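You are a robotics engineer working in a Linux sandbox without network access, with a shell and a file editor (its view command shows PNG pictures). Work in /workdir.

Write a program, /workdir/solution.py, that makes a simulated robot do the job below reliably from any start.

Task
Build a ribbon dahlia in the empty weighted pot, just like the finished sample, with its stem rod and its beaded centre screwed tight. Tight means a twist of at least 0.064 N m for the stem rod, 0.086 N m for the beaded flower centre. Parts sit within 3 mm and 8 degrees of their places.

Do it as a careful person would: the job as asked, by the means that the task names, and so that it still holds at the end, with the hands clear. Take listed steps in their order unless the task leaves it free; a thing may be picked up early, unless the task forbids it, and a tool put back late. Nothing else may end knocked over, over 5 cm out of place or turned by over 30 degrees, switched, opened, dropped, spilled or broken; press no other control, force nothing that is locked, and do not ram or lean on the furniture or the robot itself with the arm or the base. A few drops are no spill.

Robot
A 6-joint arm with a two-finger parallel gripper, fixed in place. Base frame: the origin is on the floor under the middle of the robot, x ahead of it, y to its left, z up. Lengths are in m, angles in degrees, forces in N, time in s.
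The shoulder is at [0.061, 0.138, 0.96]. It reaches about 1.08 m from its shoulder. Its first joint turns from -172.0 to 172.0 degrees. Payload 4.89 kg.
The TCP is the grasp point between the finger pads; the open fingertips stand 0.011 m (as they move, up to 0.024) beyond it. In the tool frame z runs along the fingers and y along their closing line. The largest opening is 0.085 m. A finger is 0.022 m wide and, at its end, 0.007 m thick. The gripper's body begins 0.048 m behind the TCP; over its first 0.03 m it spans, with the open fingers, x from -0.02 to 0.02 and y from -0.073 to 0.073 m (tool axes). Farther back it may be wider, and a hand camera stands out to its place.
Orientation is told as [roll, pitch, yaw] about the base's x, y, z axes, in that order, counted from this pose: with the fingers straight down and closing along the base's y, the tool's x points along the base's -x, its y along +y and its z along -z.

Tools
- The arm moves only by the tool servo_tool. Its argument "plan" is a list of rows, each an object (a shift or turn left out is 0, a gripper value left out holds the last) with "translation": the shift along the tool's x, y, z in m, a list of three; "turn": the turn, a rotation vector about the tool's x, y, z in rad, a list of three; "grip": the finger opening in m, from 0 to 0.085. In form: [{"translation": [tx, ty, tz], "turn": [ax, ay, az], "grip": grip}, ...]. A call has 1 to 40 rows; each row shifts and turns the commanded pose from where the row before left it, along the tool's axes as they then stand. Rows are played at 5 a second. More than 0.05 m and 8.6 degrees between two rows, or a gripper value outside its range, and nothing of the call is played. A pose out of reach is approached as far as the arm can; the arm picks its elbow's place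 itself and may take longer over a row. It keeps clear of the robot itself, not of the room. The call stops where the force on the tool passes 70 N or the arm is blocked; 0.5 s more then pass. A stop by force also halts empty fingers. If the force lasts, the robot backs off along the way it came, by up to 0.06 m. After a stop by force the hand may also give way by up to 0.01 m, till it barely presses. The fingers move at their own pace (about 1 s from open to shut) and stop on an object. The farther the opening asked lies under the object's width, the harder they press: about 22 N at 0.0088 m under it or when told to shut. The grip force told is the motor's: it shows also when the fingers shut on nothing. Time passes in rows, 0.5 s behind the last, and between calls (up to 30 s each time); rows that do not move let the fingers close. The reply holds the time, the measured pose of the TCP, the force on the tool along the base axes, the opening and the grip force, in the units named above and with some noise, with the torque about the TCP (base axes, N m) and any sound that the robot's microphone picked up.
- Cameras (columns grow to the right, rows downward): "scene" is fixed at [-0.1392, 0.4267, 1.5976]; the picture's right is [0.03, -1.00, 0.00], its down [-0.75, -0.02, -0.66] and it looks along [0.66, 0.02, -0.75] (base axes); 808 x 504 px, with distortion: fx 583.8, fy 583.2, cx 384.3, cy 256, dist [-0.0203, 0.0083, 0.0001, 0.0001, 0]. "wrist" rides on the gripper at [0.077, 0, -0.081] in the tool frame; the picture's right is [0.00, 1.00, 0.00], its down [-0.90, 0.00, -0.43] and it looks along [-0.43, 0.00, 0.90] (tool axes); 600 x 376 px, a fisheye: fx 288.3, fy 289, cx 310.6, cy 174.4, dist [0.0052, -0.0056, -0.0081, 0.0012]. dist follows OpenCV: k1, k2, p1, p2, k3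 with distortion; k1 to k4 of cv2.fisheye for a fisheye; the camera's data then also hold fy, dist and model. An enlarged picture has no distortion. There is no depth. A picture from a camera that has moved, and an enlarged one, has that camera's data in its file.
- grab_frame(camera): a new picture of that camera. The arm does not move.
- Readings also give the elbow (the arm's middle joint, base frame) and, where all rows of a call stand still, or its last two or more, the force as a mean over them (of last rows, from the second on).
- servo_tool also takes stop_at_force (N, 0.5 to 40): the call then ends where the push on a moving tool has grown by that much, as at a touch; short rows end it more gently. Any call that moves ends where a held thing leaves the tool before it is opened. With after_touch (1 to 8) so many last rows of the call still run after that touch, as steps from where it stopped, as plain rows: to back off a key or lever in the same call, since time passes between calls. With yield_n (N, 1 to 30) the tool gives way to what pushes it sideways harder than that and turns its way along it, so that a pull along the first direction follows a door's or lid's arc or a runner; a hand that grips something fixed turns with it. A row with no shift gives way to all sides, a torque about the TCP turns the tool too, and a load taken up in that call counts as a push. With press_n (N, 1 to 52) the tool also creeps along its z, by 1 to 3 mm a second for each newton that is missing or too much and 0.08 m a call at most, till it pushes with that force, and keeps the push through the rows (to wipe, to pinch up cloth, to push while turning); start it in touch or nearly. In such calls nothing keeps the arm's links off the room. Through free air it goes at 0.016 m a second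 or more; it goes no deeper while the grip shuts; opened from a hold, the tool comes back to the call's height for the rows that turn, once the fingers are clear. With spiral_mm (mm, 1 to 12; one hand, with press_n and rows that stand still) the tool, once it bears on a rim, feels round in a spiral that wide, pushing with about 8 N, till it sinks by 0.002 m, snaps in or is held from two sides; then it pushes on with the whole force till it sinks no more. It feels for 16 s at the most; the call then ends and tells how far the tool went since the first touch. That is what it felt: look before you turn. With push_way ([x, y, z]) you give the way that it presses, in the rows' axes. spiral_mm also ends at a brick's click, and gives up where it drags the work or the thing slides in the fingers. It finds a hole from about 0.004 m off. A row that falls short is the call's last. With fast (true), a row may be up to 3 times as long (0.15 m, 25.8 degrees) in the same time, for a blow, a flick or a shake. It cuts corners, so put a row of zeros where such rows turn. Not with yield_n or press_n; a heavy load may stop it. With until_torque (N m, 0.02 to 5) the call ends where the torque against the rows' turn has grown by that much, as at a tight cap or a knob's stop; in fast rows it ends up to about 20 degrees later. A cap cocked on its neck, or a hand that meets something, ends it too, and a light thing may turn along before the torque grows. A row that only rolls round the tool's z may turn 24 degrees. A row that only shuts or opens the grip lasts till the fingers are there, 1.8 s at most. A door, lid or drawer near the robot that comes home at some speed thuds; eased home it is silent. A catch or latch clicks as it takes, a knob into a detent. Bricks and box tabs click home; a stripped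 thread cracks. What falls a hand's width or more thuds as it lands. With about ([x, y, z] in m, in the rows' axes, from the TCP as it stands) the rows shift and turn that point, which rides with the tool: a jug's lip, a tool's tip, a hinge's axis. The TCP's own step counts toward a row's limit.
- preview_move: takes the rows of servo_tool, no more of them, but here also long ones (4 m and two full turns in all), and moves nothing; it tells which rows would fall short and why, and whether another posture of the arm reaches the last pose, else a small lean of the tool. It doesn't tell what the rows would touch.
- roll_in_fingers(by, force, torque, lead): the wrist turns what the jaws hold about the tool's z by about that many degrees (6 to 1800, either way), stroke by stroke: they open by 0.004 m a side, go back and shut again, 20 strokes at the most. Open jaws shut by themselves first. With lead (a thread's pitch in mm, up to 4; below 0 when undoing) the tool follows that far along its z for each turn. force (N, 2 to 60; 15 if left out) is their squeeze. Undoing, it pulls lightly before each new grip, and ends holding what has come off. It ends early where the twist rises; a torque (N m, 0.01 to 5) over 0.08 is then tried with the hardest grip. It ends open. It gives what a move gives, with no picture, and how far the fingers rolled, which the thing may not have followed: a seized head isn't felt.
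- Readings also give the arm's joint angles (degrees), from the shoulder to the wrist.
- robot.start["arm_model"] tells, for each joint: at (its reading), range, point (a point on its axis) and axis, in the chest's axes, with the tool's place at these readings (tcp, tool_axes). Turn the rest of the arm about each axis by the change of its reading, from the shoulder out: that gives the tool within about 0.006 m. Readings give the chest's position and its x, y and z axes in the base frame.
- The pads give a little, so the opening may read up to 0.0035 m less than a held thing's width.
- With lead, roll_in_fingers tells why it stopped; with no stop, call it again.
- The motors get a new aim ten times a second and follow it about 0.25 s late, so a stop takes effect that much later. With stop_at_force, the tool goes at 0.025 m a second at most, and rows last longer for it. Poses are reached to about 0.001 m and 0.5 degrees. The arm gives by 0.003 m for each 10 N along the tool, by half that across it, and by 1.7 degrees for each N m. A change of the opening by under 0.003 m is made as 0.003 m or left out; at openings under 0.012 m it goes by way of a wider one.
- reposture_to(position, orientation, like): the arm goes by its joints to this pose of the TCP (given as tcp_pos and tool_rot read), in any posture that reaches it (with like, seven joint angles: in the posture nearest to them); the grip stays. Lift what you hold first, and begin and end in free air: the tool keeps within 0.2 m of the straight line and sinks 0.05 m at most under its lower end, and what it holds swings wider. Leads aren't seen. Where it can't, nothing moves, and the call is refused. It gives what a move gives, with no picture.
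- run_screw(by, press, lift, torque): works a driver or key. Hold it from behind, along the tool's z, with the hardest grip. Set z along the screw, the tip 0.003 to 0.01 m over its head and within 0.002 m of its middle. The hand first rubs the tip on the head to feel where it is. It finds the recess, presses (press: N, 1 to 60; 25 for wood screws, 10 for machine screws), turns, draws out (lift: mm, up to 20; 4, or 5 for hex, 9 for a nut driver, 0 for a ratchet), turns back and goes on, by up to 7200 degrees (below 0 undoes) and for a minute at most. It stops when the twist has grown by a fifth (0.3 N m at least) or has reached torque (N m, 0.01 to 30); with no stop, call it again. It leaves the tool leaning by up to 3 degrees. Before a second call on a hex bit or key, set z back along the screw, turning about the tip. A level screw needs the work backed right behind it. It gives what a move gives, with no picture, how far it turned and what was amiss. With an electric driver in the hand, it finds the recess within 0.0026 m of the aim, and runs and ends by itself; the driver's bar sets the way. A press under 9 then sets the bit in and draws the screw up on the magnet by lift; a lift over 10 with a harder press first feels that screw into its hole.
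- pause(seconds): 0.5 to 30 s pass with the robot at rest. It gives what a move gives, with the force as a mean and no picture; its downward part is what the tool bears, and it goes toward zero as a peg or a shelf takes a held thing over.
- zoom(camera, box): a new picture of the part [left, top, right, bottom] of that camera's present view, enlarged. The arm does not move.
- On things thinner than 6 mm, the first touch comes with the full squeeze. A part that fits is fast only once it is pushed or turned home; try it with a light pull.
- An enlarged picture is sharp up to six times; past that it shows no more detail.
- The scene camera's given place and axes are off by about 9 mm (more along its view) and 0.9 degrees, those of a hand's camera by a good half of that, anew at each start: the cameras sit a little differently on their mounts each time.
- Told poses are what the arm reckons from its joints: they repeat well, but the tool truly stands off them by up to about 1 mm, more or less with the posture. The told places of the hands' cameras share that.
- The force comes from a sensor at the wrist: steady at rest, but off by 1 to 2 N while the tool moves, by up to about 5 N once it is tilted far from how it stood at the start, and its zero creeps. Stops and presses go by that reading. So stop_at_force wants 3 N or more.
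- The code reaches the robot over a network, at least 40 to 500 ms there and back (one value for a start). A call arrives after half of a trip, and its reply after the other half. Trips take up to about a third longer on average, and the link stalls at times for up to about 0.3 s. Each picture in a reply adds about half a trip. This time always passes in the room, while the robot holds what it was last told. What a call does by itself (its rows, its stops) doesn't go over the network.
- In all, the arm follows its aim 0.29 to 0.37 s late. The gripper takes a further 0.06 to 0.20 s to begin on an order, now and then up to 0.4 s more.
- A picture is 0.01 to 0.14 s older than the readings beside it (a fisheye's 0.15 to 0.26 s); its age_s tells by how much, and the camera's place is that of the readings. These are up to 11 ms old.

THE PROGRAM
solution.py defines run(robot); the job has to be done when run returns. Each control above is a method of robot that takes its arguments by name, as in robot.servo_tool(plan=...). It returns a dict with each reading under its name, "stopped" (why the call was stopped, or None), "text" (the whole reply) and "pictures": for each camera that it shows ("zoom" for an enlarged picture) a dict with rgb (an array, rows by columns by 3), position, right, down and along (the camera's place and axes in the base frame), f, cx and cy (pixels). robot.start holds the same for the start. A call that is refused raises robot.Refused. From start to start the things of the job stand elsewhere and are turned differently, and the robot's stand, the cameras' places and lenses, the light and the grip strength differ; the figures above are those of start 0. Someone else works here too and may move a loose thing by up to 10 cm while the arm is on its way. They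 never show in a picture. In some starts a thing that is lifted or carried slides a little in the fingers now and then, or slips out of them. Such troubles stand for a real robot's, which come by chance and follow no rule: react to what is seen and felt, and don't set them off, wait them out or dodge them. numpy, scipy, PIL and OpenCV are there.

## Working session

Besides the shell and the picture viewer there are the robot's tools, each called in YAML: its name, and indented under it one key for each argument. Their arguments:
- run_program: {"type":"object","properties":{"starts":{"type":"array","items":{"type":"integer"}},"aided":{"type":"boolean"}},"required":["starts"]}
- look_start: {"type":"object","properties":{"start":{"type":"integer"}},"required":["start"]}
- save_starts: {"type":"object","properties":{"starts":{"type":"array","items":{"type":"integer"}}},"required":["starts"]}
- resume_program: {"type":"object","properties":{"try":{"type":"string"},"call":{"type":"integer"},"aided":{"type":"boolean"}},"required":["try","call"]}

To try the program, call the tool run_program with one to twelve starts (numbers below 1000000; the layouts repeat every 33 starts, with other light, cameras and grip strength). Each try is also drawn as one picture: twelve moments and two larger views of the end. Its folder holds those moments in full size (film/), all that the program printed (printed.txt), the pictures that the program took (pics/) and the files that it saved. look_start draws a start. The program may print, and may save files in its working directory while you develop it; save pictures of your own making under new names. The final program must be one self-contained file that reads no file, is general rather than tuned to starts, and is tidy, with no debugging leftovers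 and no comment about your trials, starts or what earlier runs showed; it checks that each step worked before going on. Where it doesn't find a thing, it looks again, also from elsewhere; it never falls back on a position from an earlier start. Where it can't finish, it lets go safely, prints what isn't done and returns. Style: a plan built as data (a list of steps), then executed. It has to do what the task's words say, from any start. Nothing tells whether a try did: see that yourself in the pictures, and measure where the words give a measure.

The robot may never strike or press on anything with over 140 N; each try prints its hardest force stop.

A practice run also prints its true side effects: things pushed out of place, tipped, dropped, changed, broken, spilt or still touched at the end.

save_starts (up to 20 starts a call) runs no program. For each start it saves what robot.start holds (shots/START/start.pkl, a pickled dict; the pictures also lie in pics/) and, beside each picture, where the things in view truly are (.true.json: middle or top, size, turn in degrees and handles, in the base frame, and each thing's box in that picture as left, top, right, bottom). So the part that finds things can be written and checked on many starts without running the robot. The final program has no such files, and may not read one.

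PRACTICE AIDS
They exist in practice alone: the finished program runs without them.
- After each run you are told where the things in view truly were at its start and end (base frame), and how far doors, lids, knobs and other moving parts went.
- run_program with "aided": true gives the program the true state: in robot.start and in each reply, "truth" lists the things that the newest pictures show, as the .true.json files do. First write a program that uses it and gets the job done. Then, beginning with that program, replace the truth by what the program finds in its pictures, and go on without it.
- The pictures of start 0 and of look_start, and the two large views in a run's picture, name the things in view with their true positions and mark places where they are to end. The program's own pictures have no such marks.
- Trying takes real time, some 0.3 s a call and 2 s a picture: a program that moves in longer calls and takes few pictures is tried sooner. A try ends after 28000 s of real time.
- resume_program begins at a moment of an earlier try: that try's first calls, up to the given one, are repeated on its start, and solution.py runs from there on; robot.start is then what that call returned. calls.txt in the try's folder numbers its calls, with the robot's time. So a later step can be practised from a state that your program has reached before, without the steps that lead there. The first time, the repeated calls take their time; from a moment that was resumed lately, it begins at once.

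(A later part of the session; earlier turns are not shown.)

View /workdir/view/m1.png

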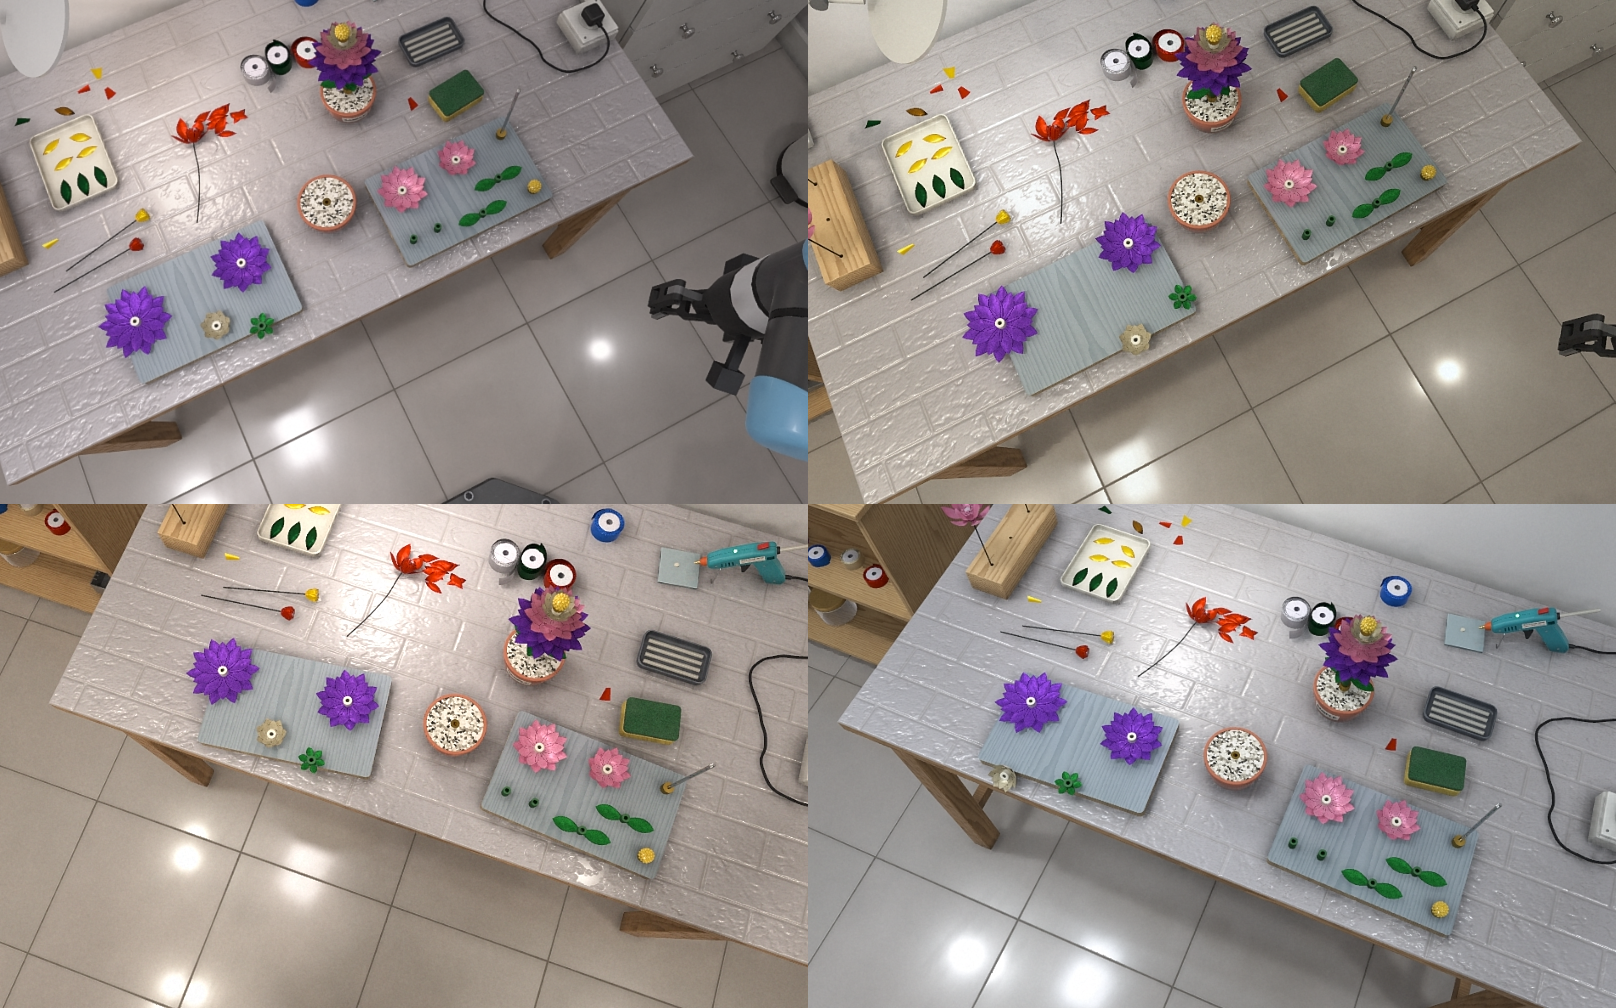

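```bash
cd /workdir; mkdir -p dev; cat > dev/base0.py <<'EOF'
import numpy as np, cv2, time, pickle
from scipy.spatial.transform import Rotation as Rot
R0=np.diag([-1.,1.,-1.])
def rpy2R(r): return Rot.from_euler('xyz',r,degrees=True).as_matrix()@R0
def R2rpy(R): return Rot.from_matrix(R@R0).as_euler('xyz',degrees=True)
def down(yaw): return rpy2R([0,0,yaw])
class Arm:
    def __init__(s,robot):
        s.r=robot; s.last=robot.start; s.n=0
        s.p=np.array(s.last['tcp_pos']); s.R=rpy2R(s.last['tool_rot'])
    def upd(s,o):
        s.last=o; s.p=np.array(o['tcp_pos']); s.R=rpy2R(o['tool_rot']); return o
    def rows(s,p,R,step=0.045,ang=8.0,p0=None,R0_=None):
        p0=s.p if p0 is None else p0; Ra=s.R if R0_ is None else R0_
        rv=Rot.from_matrix(Ra.T@R).as_rotvec()
        n=max(1,int(np.ceil(np.linalg.norm(p-p0)/step)),int(np.ceil(np.degrees(np.linalg.norm(rv))/ang)))
        out=[]; Rc=Ra.copy(); dR=Rot.from_rotvec(rv/n).as_matrix()
        for i in range(n):
            out.append({'translation':(Rc.T@((p-p0)/n)).tolist(),'turn':(rv/n).tolist()}); Rc=Rc@dR
        return out
    def go(s,p,R=None,grip=None,step=0.045,**kw):
        p=np.array(p,float); R=s.R if R is None else R
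        rows=s.rows(p,R,step)
        if grip is not None: rows[0]['grip']=grip
        for i in range(0,len(rows),40):
            o=s.upd(s.r.servo_tool(plan=rows[i:i+40],**kw))
        return o
    def grip(s,g):
        return s.upd(s.r.servo_tool(plan=[{'grip':g}]))
def save(name,pic):
    pickle.dump(pic,open(name+'.pkl','wb')); cv2.imwrite(name+'.png',pic['rgb'][:,:,::-1])
EOF
cat dev/base0.py > solution.py; cat >> solution.py <<'EOF'
def run(robot):
    a=Arm(robot)
    print(robot.start.get('truth'))
    t=time.time()
    o=a.go([0.60,0.478,1.05],down(45)); print(o['text'],list(o['pictures']),time.time()-t)
    o=robot.grab_frame(camera='wrist'); print(o['text']); save('w0',o['pictures']['wrist'])
    o=robot.zoom(camera='scene',box=[290,55,410,190]); print(o['text'],{k:(v if k!='rgb' else v.shape) for k,v in o['pictures']['zoom'].items()}); save('z0',o['pictures']['zoom'])
    o=a.go([0.598,0.478,0.86],down(45)); print(o['text'])
    o=robot.zoom(camera='wrist',box=[200,120,420,300]); print(o['text'],{k:(v if k!='rgb' else v.shape) for k,v in o['pictures']['zoom'].items()}); save('z1',o['pictures']['zoom'])
    # look at the sample from the side
    R=down(35)@Rot.from_euler('y',0,degrees=True).as_matrix()
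    R=rpy2R([0,-55,35])
    o=a.go([0.598,0.478,0.95],down(45))
    o=a.go([0.64,0.50,0.90],R); print(o['text'])
    o=robot.grab_frame(camera='wrist'); save('w1',o['pictures']['wrist'])
    o=robot.zoom(camera='wrist',box=[160,30,460,300]); save('z2',o['pictures']['zoom'])
    print(o.get('truth'))
EOF
```

```text
(no output)
```

run_program:
  starts: [0]
  aided: true

```text
start 0: the program ran to its end; ended at 10 s after 9 calls; force stops 0; side effects: none; picture: runs/004_start0/film.png
truly, at the start (base frame, m): weighted pot middle [0.598, 0.478, 0.786], turned -46.0 degrees; stem sleeve middle [0.611, 0.31, 0.789], turned -38.0 degrees; leaf collar middle [0.714, 0.215, 0.785], turned -38.0 degrees; stem sleeve middle [0.651, 0.279, 0.789], turned -38.0 degrees; leaf collar middle [0.791, 0.215, 0.785], turned -38.0 degrees; calyx middle [0.42, 0.52, 0.785], turned -47.0 degrees; largest petal ring middle [0.282, 0.732, 0.785], turned -124.0 degrees; large petal ring middle [0.473, 0.6, 0.787], turned -47.0 degrees; medium petal ring middle [0.691, 0.369, 0.789], turned -38.0 degrees; small petal ring middle [0.79, 0.303, 0.79], turned -38.0 degrees; smallest petal ring middle [0.334, 0.548, 0.779], turned 51.0 degrees; stem rod middle [0.879, 0.246, 0.862], turned -38.0 degrees; beaded flower centre middle [0.801, 0.148, 0.792], turned -38.0 degrees; stem parts board middle [0.744, 0.276, 0.769], turned -38.0 degrees
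truly, at the end (base frame, m): weighted pot middle [0.598, 0.478, 0.786], turned -46.0 degrees; leaf collar middle [0.714, 0.215, 0.785], turned -38.0 degrees; leaf collar middle [0.791, 0.215, 0.785], turned -38.0 degrees; calyx middle [0.42, 0.52, 0.785], turned -47.0 degrees; largest petal ring middle [0.282, 0.732, 0.785], turned -124.0 degrees; large petal ring middle [0.473, 0.6, 0.787], turned -47.0 degrees; medium petal ring middle [0.691, 0.369, 0.789], turned -38.0 degrees; small petal ring middle [0.79, 0.303, 0.79], turned -38.0 degrees; smallest petal ring middle [0.334, 0.548, 0.779], turned 51.0 degrees; stem rod middle [0.879, 0.246, 0.862], turned -38.0 degrees; finished dahlia middle [0.865, 0.523, 0.884], turned -36.0 degrees; stem parts board middle [0.744, 0.276, 0.769], turned -38.0 degrees; ribbon petal middle [0.717, 0.733, 0.762], its own corners [[0.708, 0.741, 0.761], [0.715, 0.723, 0.762], [0.725, 0.729, 0.761], [0.719, 0.743, 0.761]], 100% lying open; ribbon petal middle [0.761, 0.725, 0.761], its own corners [[0.772, 0.729, 0.76], [0.755, 0.733, 0.761], [0.75, 0.723, 0.761], [0.769, 0.717, 0.761]], 100% lying open; ribbon petal middle [0.761, 0.726, 0.763], its own corners [[0.753, 0.737, 0.761], [0.755, 0.718, 0.763], [0.767, 0.715, 0.763], [0.767, 0.737, 0.761]], 100% lying open; ribbon flower middle [0.618, 0.751, 0.775], turned -45.0 degrees
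, 0.0, 1.0]]
[{'name': 'weighted pot', 'centre': [0.598, 0.478, 0.786], 'size': [0.106, 0.106, 0.052], 'yaw': -46.0, 'tilt': 0, 'foot_top_z': [0.76, 0.812]}, {'name': 'stem sleeve', 'centre': [0.611, 0.31, 0.789], 'size': [0.013, 0.013, 0.022], 'yaw': -38.0, 'tilt': 0, 'foot_top_z': [0.778, 0.8]}, {'name': 'leaf collar', 'centre': [0.714, 0.215, 0.785], 'size': [0.104, 0.024, 0.014], 'yaw': -38.0, 'tilt': 0, 'foot_top_z': [0.778, 0.792]}, {'name': 'stem sleeve', 'centre': [0.651, 0.279, 0.789], 'size': [0.013, 0.013, 0.022], 'yaw': -38.0, 'tilt': 0, 'foot_top_z': [0.778, 0.8]}, {'name': 'leaf collar', 'centre': [0.791, 0.215, 0.785], 'size': [0.104, 0.024, 0.014], 'yaw': -38.0, 'tilt': 0, 'foot_top_z': [0.778, 0.792]}, {'name': 'calyx', 'centre': [0.42, 0.52, 0.785], 'size': [0.048, 0.042, 0.015], 'yaw': -47.0, 'tilt': 0, 'foot_top_z': [0.778, 0.793]}, {'name': 'largest petal ring', 'centre': [0.282, 0.732, 0.785], 'size': [0.132, 0.126, 0.013], 'yaw': -124.0, 'tilt': 0, 'foot_top_z': [0.778, 0.791]}, {'name': 'large petal ring', 'centre': [0.473, 0.6, 0.787], 'size': [0.114, 0.108, 0.018], 'yaw': -47.0, 'tilt': 0, 'foot_top_z': [0.778, 0.796]}, {'name': 'medium petal ring', 'centre': [0.691, 0.369, 0.789], 'size': [0.093, 0.095, 0.022], 'yaw': -38.0, 'tilt': 0, 'foot_top_z': [0.778, 0.8]}, {'name': 'small petal ring', 'centre': [0.79, 0.303, 0.79], 'size': [0.076, 0.076, 0.024], 'yaw': -38.0, 'tilt': 0, 'foot_top_z': [0.778, 0.802]}, {'name': 'smallest petal ring', 'centre': [0.334, 0.548, 0.779], 'size': [0.051, 0.053, 0.022], 'yaw': 51.0, 'tilt': 55, 'foot_top_z': [0.75, 0.808]}, {'name': 'stem rod', 'centre': [0.879, 0.246, 0.862], 'size': [0.019, 0.019, 0.184], 'yaw': -38.0, 'tilt': 0, 'foot_top_z': [0.77, 0.954]}, {'name': 'beaded flower centre', 'centre': [0.801,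 0.148, 0.792], 'size': [0.025, 0.025, 0.028], 'yaw': -38.0, 'tilt': 0, 'foot_top_z': [0.778, 0.806]}, {'name': 'finished dahlia', 'centre': [0.865, 0.523, 0.884], 'size': [0.131, 0.13, 0.248], 'yaw': -36.0, 'tilt': 0, 'foot_top_z': [0.76, 1.008]}, {'name': 'stem parts board', 'centre': [0.744, 0.276, 0.769], 'size': [0.31, 0.19, 0.018], 'yaw': -38.0, 'tilt': 0, 'foot_top_z': [0.76, 0.778]}, {'name': 'ribbon petal', 'centre': [0.717, 0.733, 0.762], 'corners': [[0.708, 0.752, 0.761], [0.708, 0.752, 0.761], [0.725, 0.715, 0.76], [0.725, 0.715, 0.76]], 'top_z': 0.764, 'own_corners': [[0.708, 0.741, 0.761], [0.715, 0.723, 0.762], [0.725, 0.729, 0.761], [0.719, 0.743, 0.761]], 'lies_open': 1.0}]
```

```bash
cd /workdir; ls -R runs/004_start0; cut -c1-400 runs/004_start0/printed.txt; cat runs/004_start0/calls.txt | cut -c1-300
```

```text
runs/004_start0:
calls.txt
film
film.png
pics
printed.txt
solution.py
w0.pkl
w0.png
w1.pkl
w1.png
z0.pkl
z0.png
z1.pkl
z1.png
z2.pkl
z2.png

runs/004_start0/film:
00_0s.png
01_0s.png
02_0s.png
03_6s.png
04_6s.png
05_6s.png
06_6s.png
07_6s.png
08_6s.png
09_10s.png
10_10s.png
11_10s.png

runs/004_start0/pics:
000_scene.json
000_scene.png
000_wrist.json
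000_wrist.png
002_wrist.json
002_wrist.png
003_zoom.json
003_zoom.png
006_zoom.json
006_zoom.png
009_wrist.json
009_wrist.png
010_zoom.json
010_zoom.png
[{'name': 'weighted pot', 'centre': [0.598, 0.478, 0.786], 'size': [0.106, 0.106, 0.052], 'yaw': -46.0, 'tilt': 0, 'foot_top_z': [0.76, 0.812]}, {'name': 'stem sleeve', 'centre': [0.611, 0.31, 0.789], 'size': [0.013, 0.013, 0.022], 'yaw': -38.0, 'tilt': 0, 'foot_top_z': [0.778, 0.8]}, {'name': 'leaf collar', 'centre': [0.714, 0.215, 0.785], 'size': [0.104, 0.024, 0.014], 'yaw': -38.0, 'tilt': 0, '
time: 3.3
tcp_pos: [0.6011, 0.477, 1.05]
tool_rot: [0.3, 0.0, 45.0]
ft_force: [0.1, -0.1, 0.3]
ft_torque: [0.03, 0.03, 0.02]
grip_width: 0.0851
finger_force: 0.1
joint angles: [30.6, 30.9, 0.0, 63.9, 94.7, 89.7, -14.4]
elbow: [0.2441, 0.117, 1.3248]
joints allow a turn about the tool's z of: [190.0, -160.0]
chest position: [0.0001, -0.0001, 0.9602]
chest axes: [[1.0, 0.0, 0.0], [0.0, 1.0, 0.0], [0.0, 0.0, 1.0]] [] 1.1388189792633057
taken
3.73 times; it has an f, cx and cy of its own {'position': array([-0.1392,  0.4267,  1.5976]), 'right': array([ 0.026 , -0.9997,  0.    ]), 'down': array([-0.7544, -0.0196, -0.6561]), 'along': array([ 0.6559,  0.0171, -0.7546]), 'f': 2178.6, 'cx': 532.4, 'cy': 753.0, 'age_s': 0.086, 'rgb': (507, 808, 3)}
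time: 6.3
tcp_pos: [0.5982, 0.4786, 0.8606]
tool_rot: [0.0, -0.2, 45.0]
ft_force: [-0.3, 0.1, 0.2]
ft_torque: [0.02, -0.03, 0.03]
grip_width: 0.0851
finger_force: 0.3
joint angles: [30.9, 38.4, 0.0, 80.6, 119.3, 90.0, -14.1]
elbow: [0.2829, 0.142, 1.293]
joints allow a turn about the tool's z of: [190.0, -160.0]
chest position: [0.0001, -0.0001, 0.9602]
chest axes: [[1.0, 0.0, 0.0], [0.0, 1.0, 0.0], [0.0, 0.0, 1.0]]
2.42 times; it has an f, cx and cy of its own {'position': array([0.543 , 0.4233, 0.9421]), 'right': array([-7.082e-01,  7.060e-01, -1.000e-04]), 'down': array([0.6362, 0.6382, 0.4335]), 'along': array([ 0.3062,  0.307 , -0.9011]), 'f': 697.2, 'cx': 301.7, 'cy': 198.8, 'age_s': 0.213, 'rgb': (600, 600, 3)}
time: 9.8
tcp_pos: [0.6403, 0.4994, 0.9003]
tool_rot: [0.2, -54.6, 34.6]
ft_force: [-4.3, -1.8, -0.2]
ft_torque: [0.17, -0.41, -0.13]
grip_width: 0.0851
finger_force: 0.1
joint angles: [29.1, 40.4, 0.0, 105.4, 200.4, 85.3, -3.2]
elbow: [0.2971, 0.1401, 1.2828]
joints allow a turn about the tool's z of: [170.0, -170.0]
chest position: [0.0001, -0.0001, 0.9602]
chest axes: [[1.0, 0.0, 0.0], [0.0, 1.0, 0.0], [0.0, 0.0, 1.0]]
[{'name': 'weighted pot', 'centre': [0.598, 0.478, 0.786], 'size': [0.106, 0.106, 0.052], 'yaw': -46.0, 'tilt': 0, 'foot_top_z': [0.76, 0.812]}, {'name': 'stem sleeve', 'centre': [0.611, 0.31, 0.789], 'size': [0.013, 0.013, 0.022], 'yaw': -38.0, 'tilt': 0, 'foot_top_z': [0.778, 0.8]}, {'name': 'leaf collar', 'centre': [0.714, 0.215, 0.785], 'size': [0.104, 0.024, 0.014], 'yaw': -38.0, 'tilt': 0, '
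1 3.3 s servo_tool
2 3.4 s grab_frame
3 3.5 s zoom
4 6.3 s servo_tool
5 6.4 s zoom
6 7.6 s servo_tool
7 9.8 s servo_tool
8 9.9 s grab_frame
9 10.1 s zoom
```

View /workdir/runs/004_start0/film.png

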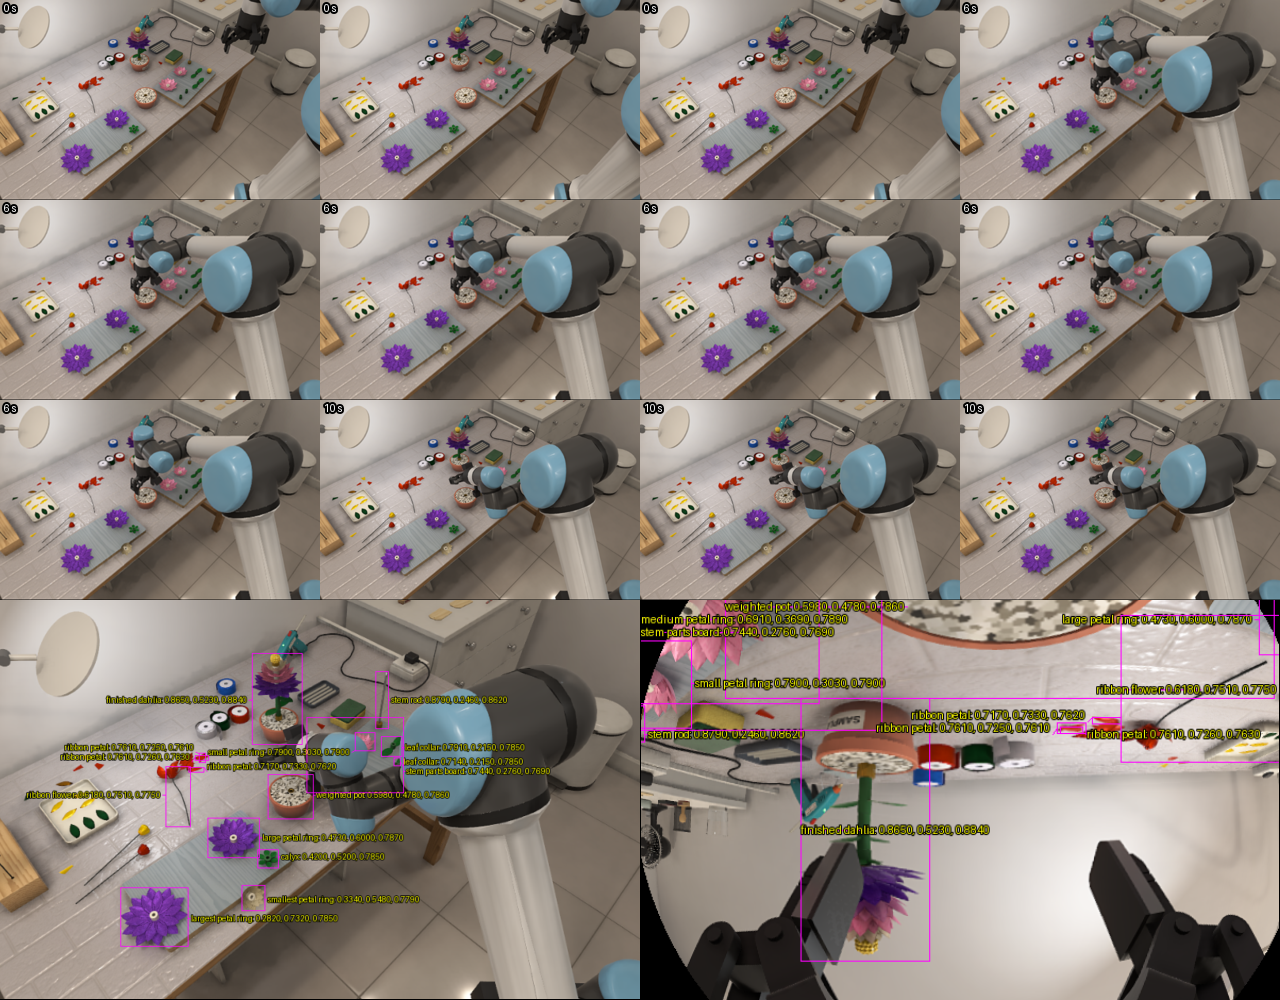

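```bash
cd /workdir/runs/004_start0; python3 -c "
from PIL import Image
a=Image.open('z0.png');b=Image.open('z1.png');c=Image.open('z2.png').rotate(180);d=Image.open('w0.png')
print(a.size,b.size,c.size)
im=Image.new('RGB',(1408,1200)); im.paste(a,(0,0)); im.paste(b,(808,0)); im.paste(c,(0,600)); im.paste(d,(700,620)); im.save('/workdir/view/a.png')"
```

```text
(808, 507) (600, 600) (600, 600)
```

View /workdir/view/a.png

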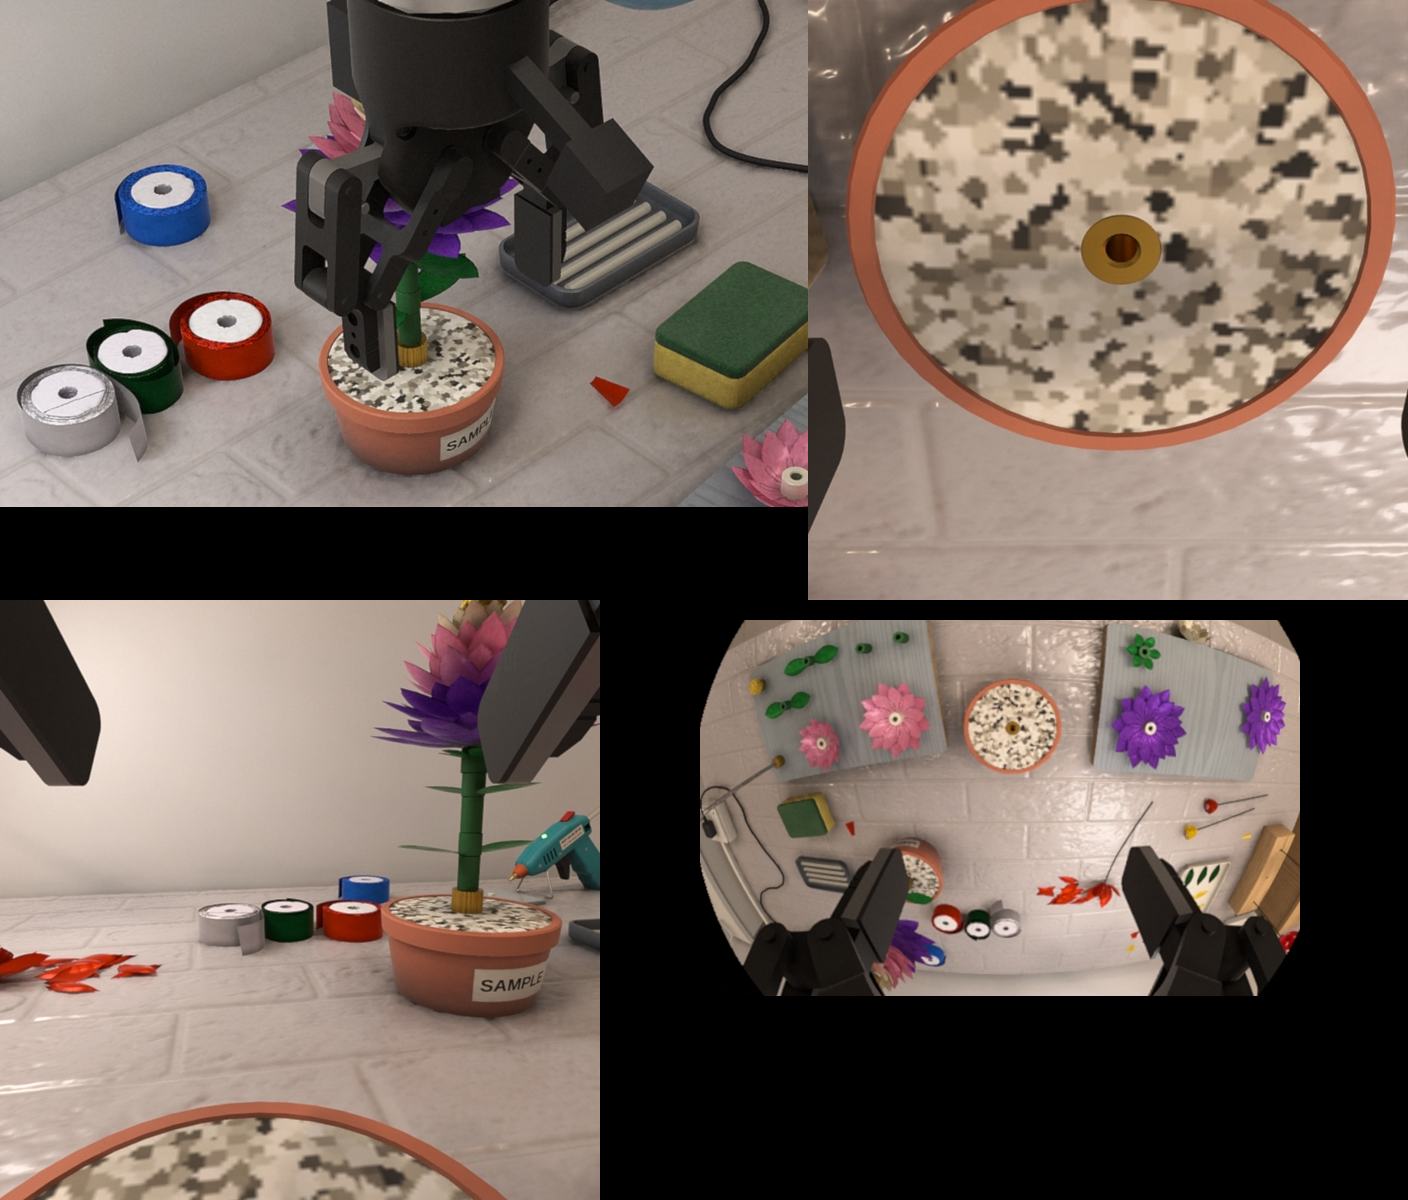

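```bash
cd /workdir; cat >> dev/base0.py <<'EOF'
def project(pic,P):
    P=np.atleast_2d(P)-pic['position']
    x,y,z=P@pic['right'],P@pic['down'],P@pic['along']
    m=pic.get('model'); fy=pic.get('fy',pic['f'])
    if m=='fisheye':
        r=np.hypot(x,y); th=np.arctan2(r,z); k=pic['dist']
        td=th*(1+k[0]*th**2+k[1]*th**4+k[2]*th**6+k[3]*th**8); s=td/np.maximum(r,1e-9)
        u,v=x*s,y*s
    else:
        u,v=x/z,y/z
        if m=='radial':
            k=pic['dist']; r2=u*u+v*v; g=1+k[0]*r2+k[1]*r2**2+k[4]*r2**3
            u,v=u*g+2*k[2]*u*v+k[3]*(r2+2*u*u),v*g+k[2]*(r2+2*v*v)+2*k[3]*u*v
    return np.stack([pic['cx']+pic['f']*u,pic['cy']+fy*v],1)
def wrist_now(a):
    w=a.r.start['pictures']['wrist']; p0=np.array(a.r.start['tcp_pos']); Rs=rpy2R(a.r.start['tool_rot'])
    d=dict(w); M=a.R@Rs.T
    d['position']=a.p+M@(w['position']-p0)
    for k in ('right','down','along'): d[k]=M@w[k]
    return d
def zoom_on(a,P,rad,name=None):
    w=wrist_now(a); c=project(w,P)[0]; h=w['f']*rad/np.linalg.norm(P-w['position'])
    o=a.r.zoom(camera='wrist',box=[float(max(0,c[0]-h)),float(max(0,c[1]-h)),float(min(600,c[0]+h)),float(min(376,c[1]+h))])
    if name: save(name,o['pictures']['zoom'])
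    print(name,o['text'])
    return o['pictures']['zoom']
CAM=np.array([0.077,0,-0.081]); AL=np.array([-0.43,0,0.903])
def aim(P,R,dist): return P-R@(CAM+AL*dist)
EOF
cat dev/base0.py > solution.py; cat >> solution.py <<'EOF'
def run(robot):
    a=Arm(robot)
    T=robot.start['truth']
    a.go([0.60,0.478,1.05],down(45))
    for i,t in enumerate(T):
        P=np.array(t['centre'])
        if t['name'] in ('stem parts board','petal board','weighted pot','finished dahlia') or 'ribbon' in t['name']: continue
        if i in (3,4): continue
        if t['name']=='stem rod':
            a.go([a.p[0],a.p[1],1.02],down(45))
            R=rpy2R([0,-35,10])
            a.go(aim(P+[0,0,0.085],R,0.16),R); zoom_on(a,P+[0,0,0.085],0.02,'rodtop')
            a.go(aim(P+[0,0,-0.02],R,0.24),R); zoom_on(a,P+[0,0,-0.07],0.025,'rodfoot')
            a.go([a.p[0],a.p[1],1.02],down(45))
            continue
        R=rpy2R([0,-20,45])
        a.go([a.p[0],a.p[1],0.9],R)
        q=aim(P,R,0.19)
        a.go([q[0],q[1],0.9],R); a.go(q,R)
        zoom_on(a,P,max(0.02,max(t['size'])*0.6),'p%02d'%i)
    a.go([a.p[0],a.p[1],1.02],down(45))
    S=np.array([0.865,0.523,0.884])
    R=rpy2R([0,-50,10])
    a.go([0.7,0.5,1.02],R)
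    a.go(aim(S+[0,0,0.01],R,0.24),R); zoom_on(a,S+[0,0,-0.02],0.06,'s0')
    R=rpy2R([0,-65,10])
    a.go(aim(S+[0,0,0.07],R,0.24),R); zoom_on(a,S+[0,0,0.07],0.07,'s1')
    R=rpy2R([0,-10,10])
    a.go([0.7,0.5,1.08],R)
    a.go(aim(S+[0,0,0.1],R,0.24),R); zoom_on(a,S+[0,0,0.08],0.08,'s2')
EOF
```

```text
(no output)
```

run_program:
  starts: [0]
  aided: true

```text
start 0: the program ran to its end; ended at 63 s after 52 calls; force stops 0; side effects: none; picture: runs/005_start0/film.png
truly, at the start (base frame, m): weighted pot middle [0.598, 0.478, 0.786], turned -46.0 degrees; stem sleeve middle [0.611, 0.31, 0.789], turned -38.0 degrees; leaf collar middle [0.714, 0.215, 0.785], turned -38.0 degrees; stem sleeve middle [0.651, 0.279, 0.789], turned -38.0 degrees; leaf collar middle [0.791, 0.215, 0.785], turned -38.0 degrees; calyx middle [0.42, 0.52, 0.785], turned -47.0 degrees; largest petal ring middle [0.282, 0.732, 0.785], turned -124.0 degrees; large petal ring middle [0.473, 0.6, 0.787], turned -47.0 degrees; medium petal ring middle [0.691, 0.369, 0.789], turned -38.0 degrees; small petal ring middle [0.79, 0.303, 0.79], turned -38.0 degrees; smallest petal ring middle [0.334, 0.548, 0.779], turned 51.0 degrees; stem rod middle [0.879, 0.246, 0.862], turned -38.0 degrees; beaded flower centre middle [0.801, 0.148, 0.792], turned -38.0 degrees; stem parts board middle [0.744, 0.276, 0.769], turned -38.0 degrees
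truly, at the end (base frame, m): weighted pot middle [0.598, 0.478, 0.786], turned -46.0 degrees; stem sleeve middle [0.611, 0.31, 0.789], turned -38.0 degrees; leaf collar middle [0.714, 0.215, 0.785], turned -38.0 degrees; stem sleeve middle [0.651, 0.279, 0.789], turned -38.0 degrees; leaf collar middle [0.791, 0.215, 0.785], turned -38.0 degrees; calyx middle [0.42, 0.52, 0.785], turned -47.0 degrees; largest petal ring middle [0.282, 0.732, 0.785], turned -124.0 degrees; large petal ring middle [0.473, 0.6, 0.787], turned -47.0 degrees; medium petal ring middle [0.691, 0.369, 0.789], turned -38.0 degrees; small petal ring middle [0.79, 0.303, 0.79], turned -38.0 degrees; smallest petal ring middle [0.334, 0.548, 0.779], turned 51.0 degrees; stem rod middle [0.879, 0.246, 0.862], turned -38.0 degrees; beaded flower centre middle [0.801, 0.148, 0.792], turned -38.0 degrees; finished dahlia middle [0.865, 0.523, 0.884], turned -36.0 degrees; ribbon offcut middle [0.901, 0.409, 0.761], its own corners [[0.883, 0.405, 0.762], [0.9, 0.395, 0.762], [0.914, 0.416, 0.761], [0.907, 0.42, 0.761]], 100% lying open; ribbon roll middle [0.933, 0.642, 0.772], turned -45.0 degrees
p01 7.76 times; it has an f, cx and cy of its own
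p02 2.96 times; it has an f, cx and cy of its own
p05 6.79 times; it has an f, cx and cy of its own
p06 2.21 times; it has an f, cx and cy of its own
p07 2.67 times; it has an f, cx and cy of its own
p08 3.28 times; it has an f, cx and cy of its own
p09 4.19 times; it has an f, cx and cy of its own
p10 6.14 times; it has an f, cx and cy of its own
rodtop 7.76 times; it has an f, cx and cy of its own
rodfoot 7.76 times; it has an f, cx and cy of its own
p12 7.76 times; it has an f, cx and cy of its own
s0 4.07 times; it has an f, cx and cy of its own
s1 3.38 times; it has an f, cx and cy of its own
s2 3.25 times; it has an f, cx and cy of its own
```

```bash
cd /workdir; cat > dev/mont.py <<'EOF'
import sys
from PIL import Image, ImageDraw
def mont(files,out,cols=3,size=500,rot=0):
    rows=(len(files)+cols-1)//cols
    im=Image.new('RGB',(cols*size,rows*size))
    for i,f in enumerate(files):
        a=Image.open(f).convert('RGB')
        if rot: a=a.rotate(rot)
        s=size/max(a.size); a=a.resize((int(a.size[0]*s),int(a.size[1]*s)),Image.LANCZOS)
        ImageDraw.Draw(a).text((3,3),f.split('/')[-1],fill=(255,255,0))
        im.paste(a,((i%cols)*size,(i//cols)*size))
    im.save(out)
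if __name__=='__main__':
    mont(sys.argv[5:],sys.argv[1],int(sys.argv[2]),int(sys.argv[3]),int(sys.argv[4]))
EOF
cd runs/005_start0; python3 ../../dev/mont.py ../../view/a.png 3 520 180 p0*.png p1*.png;  python3 ../../dev/mont.py ../../view/b.png 3 600 180 rod*.png s?.png
```

```text
(no output)
```

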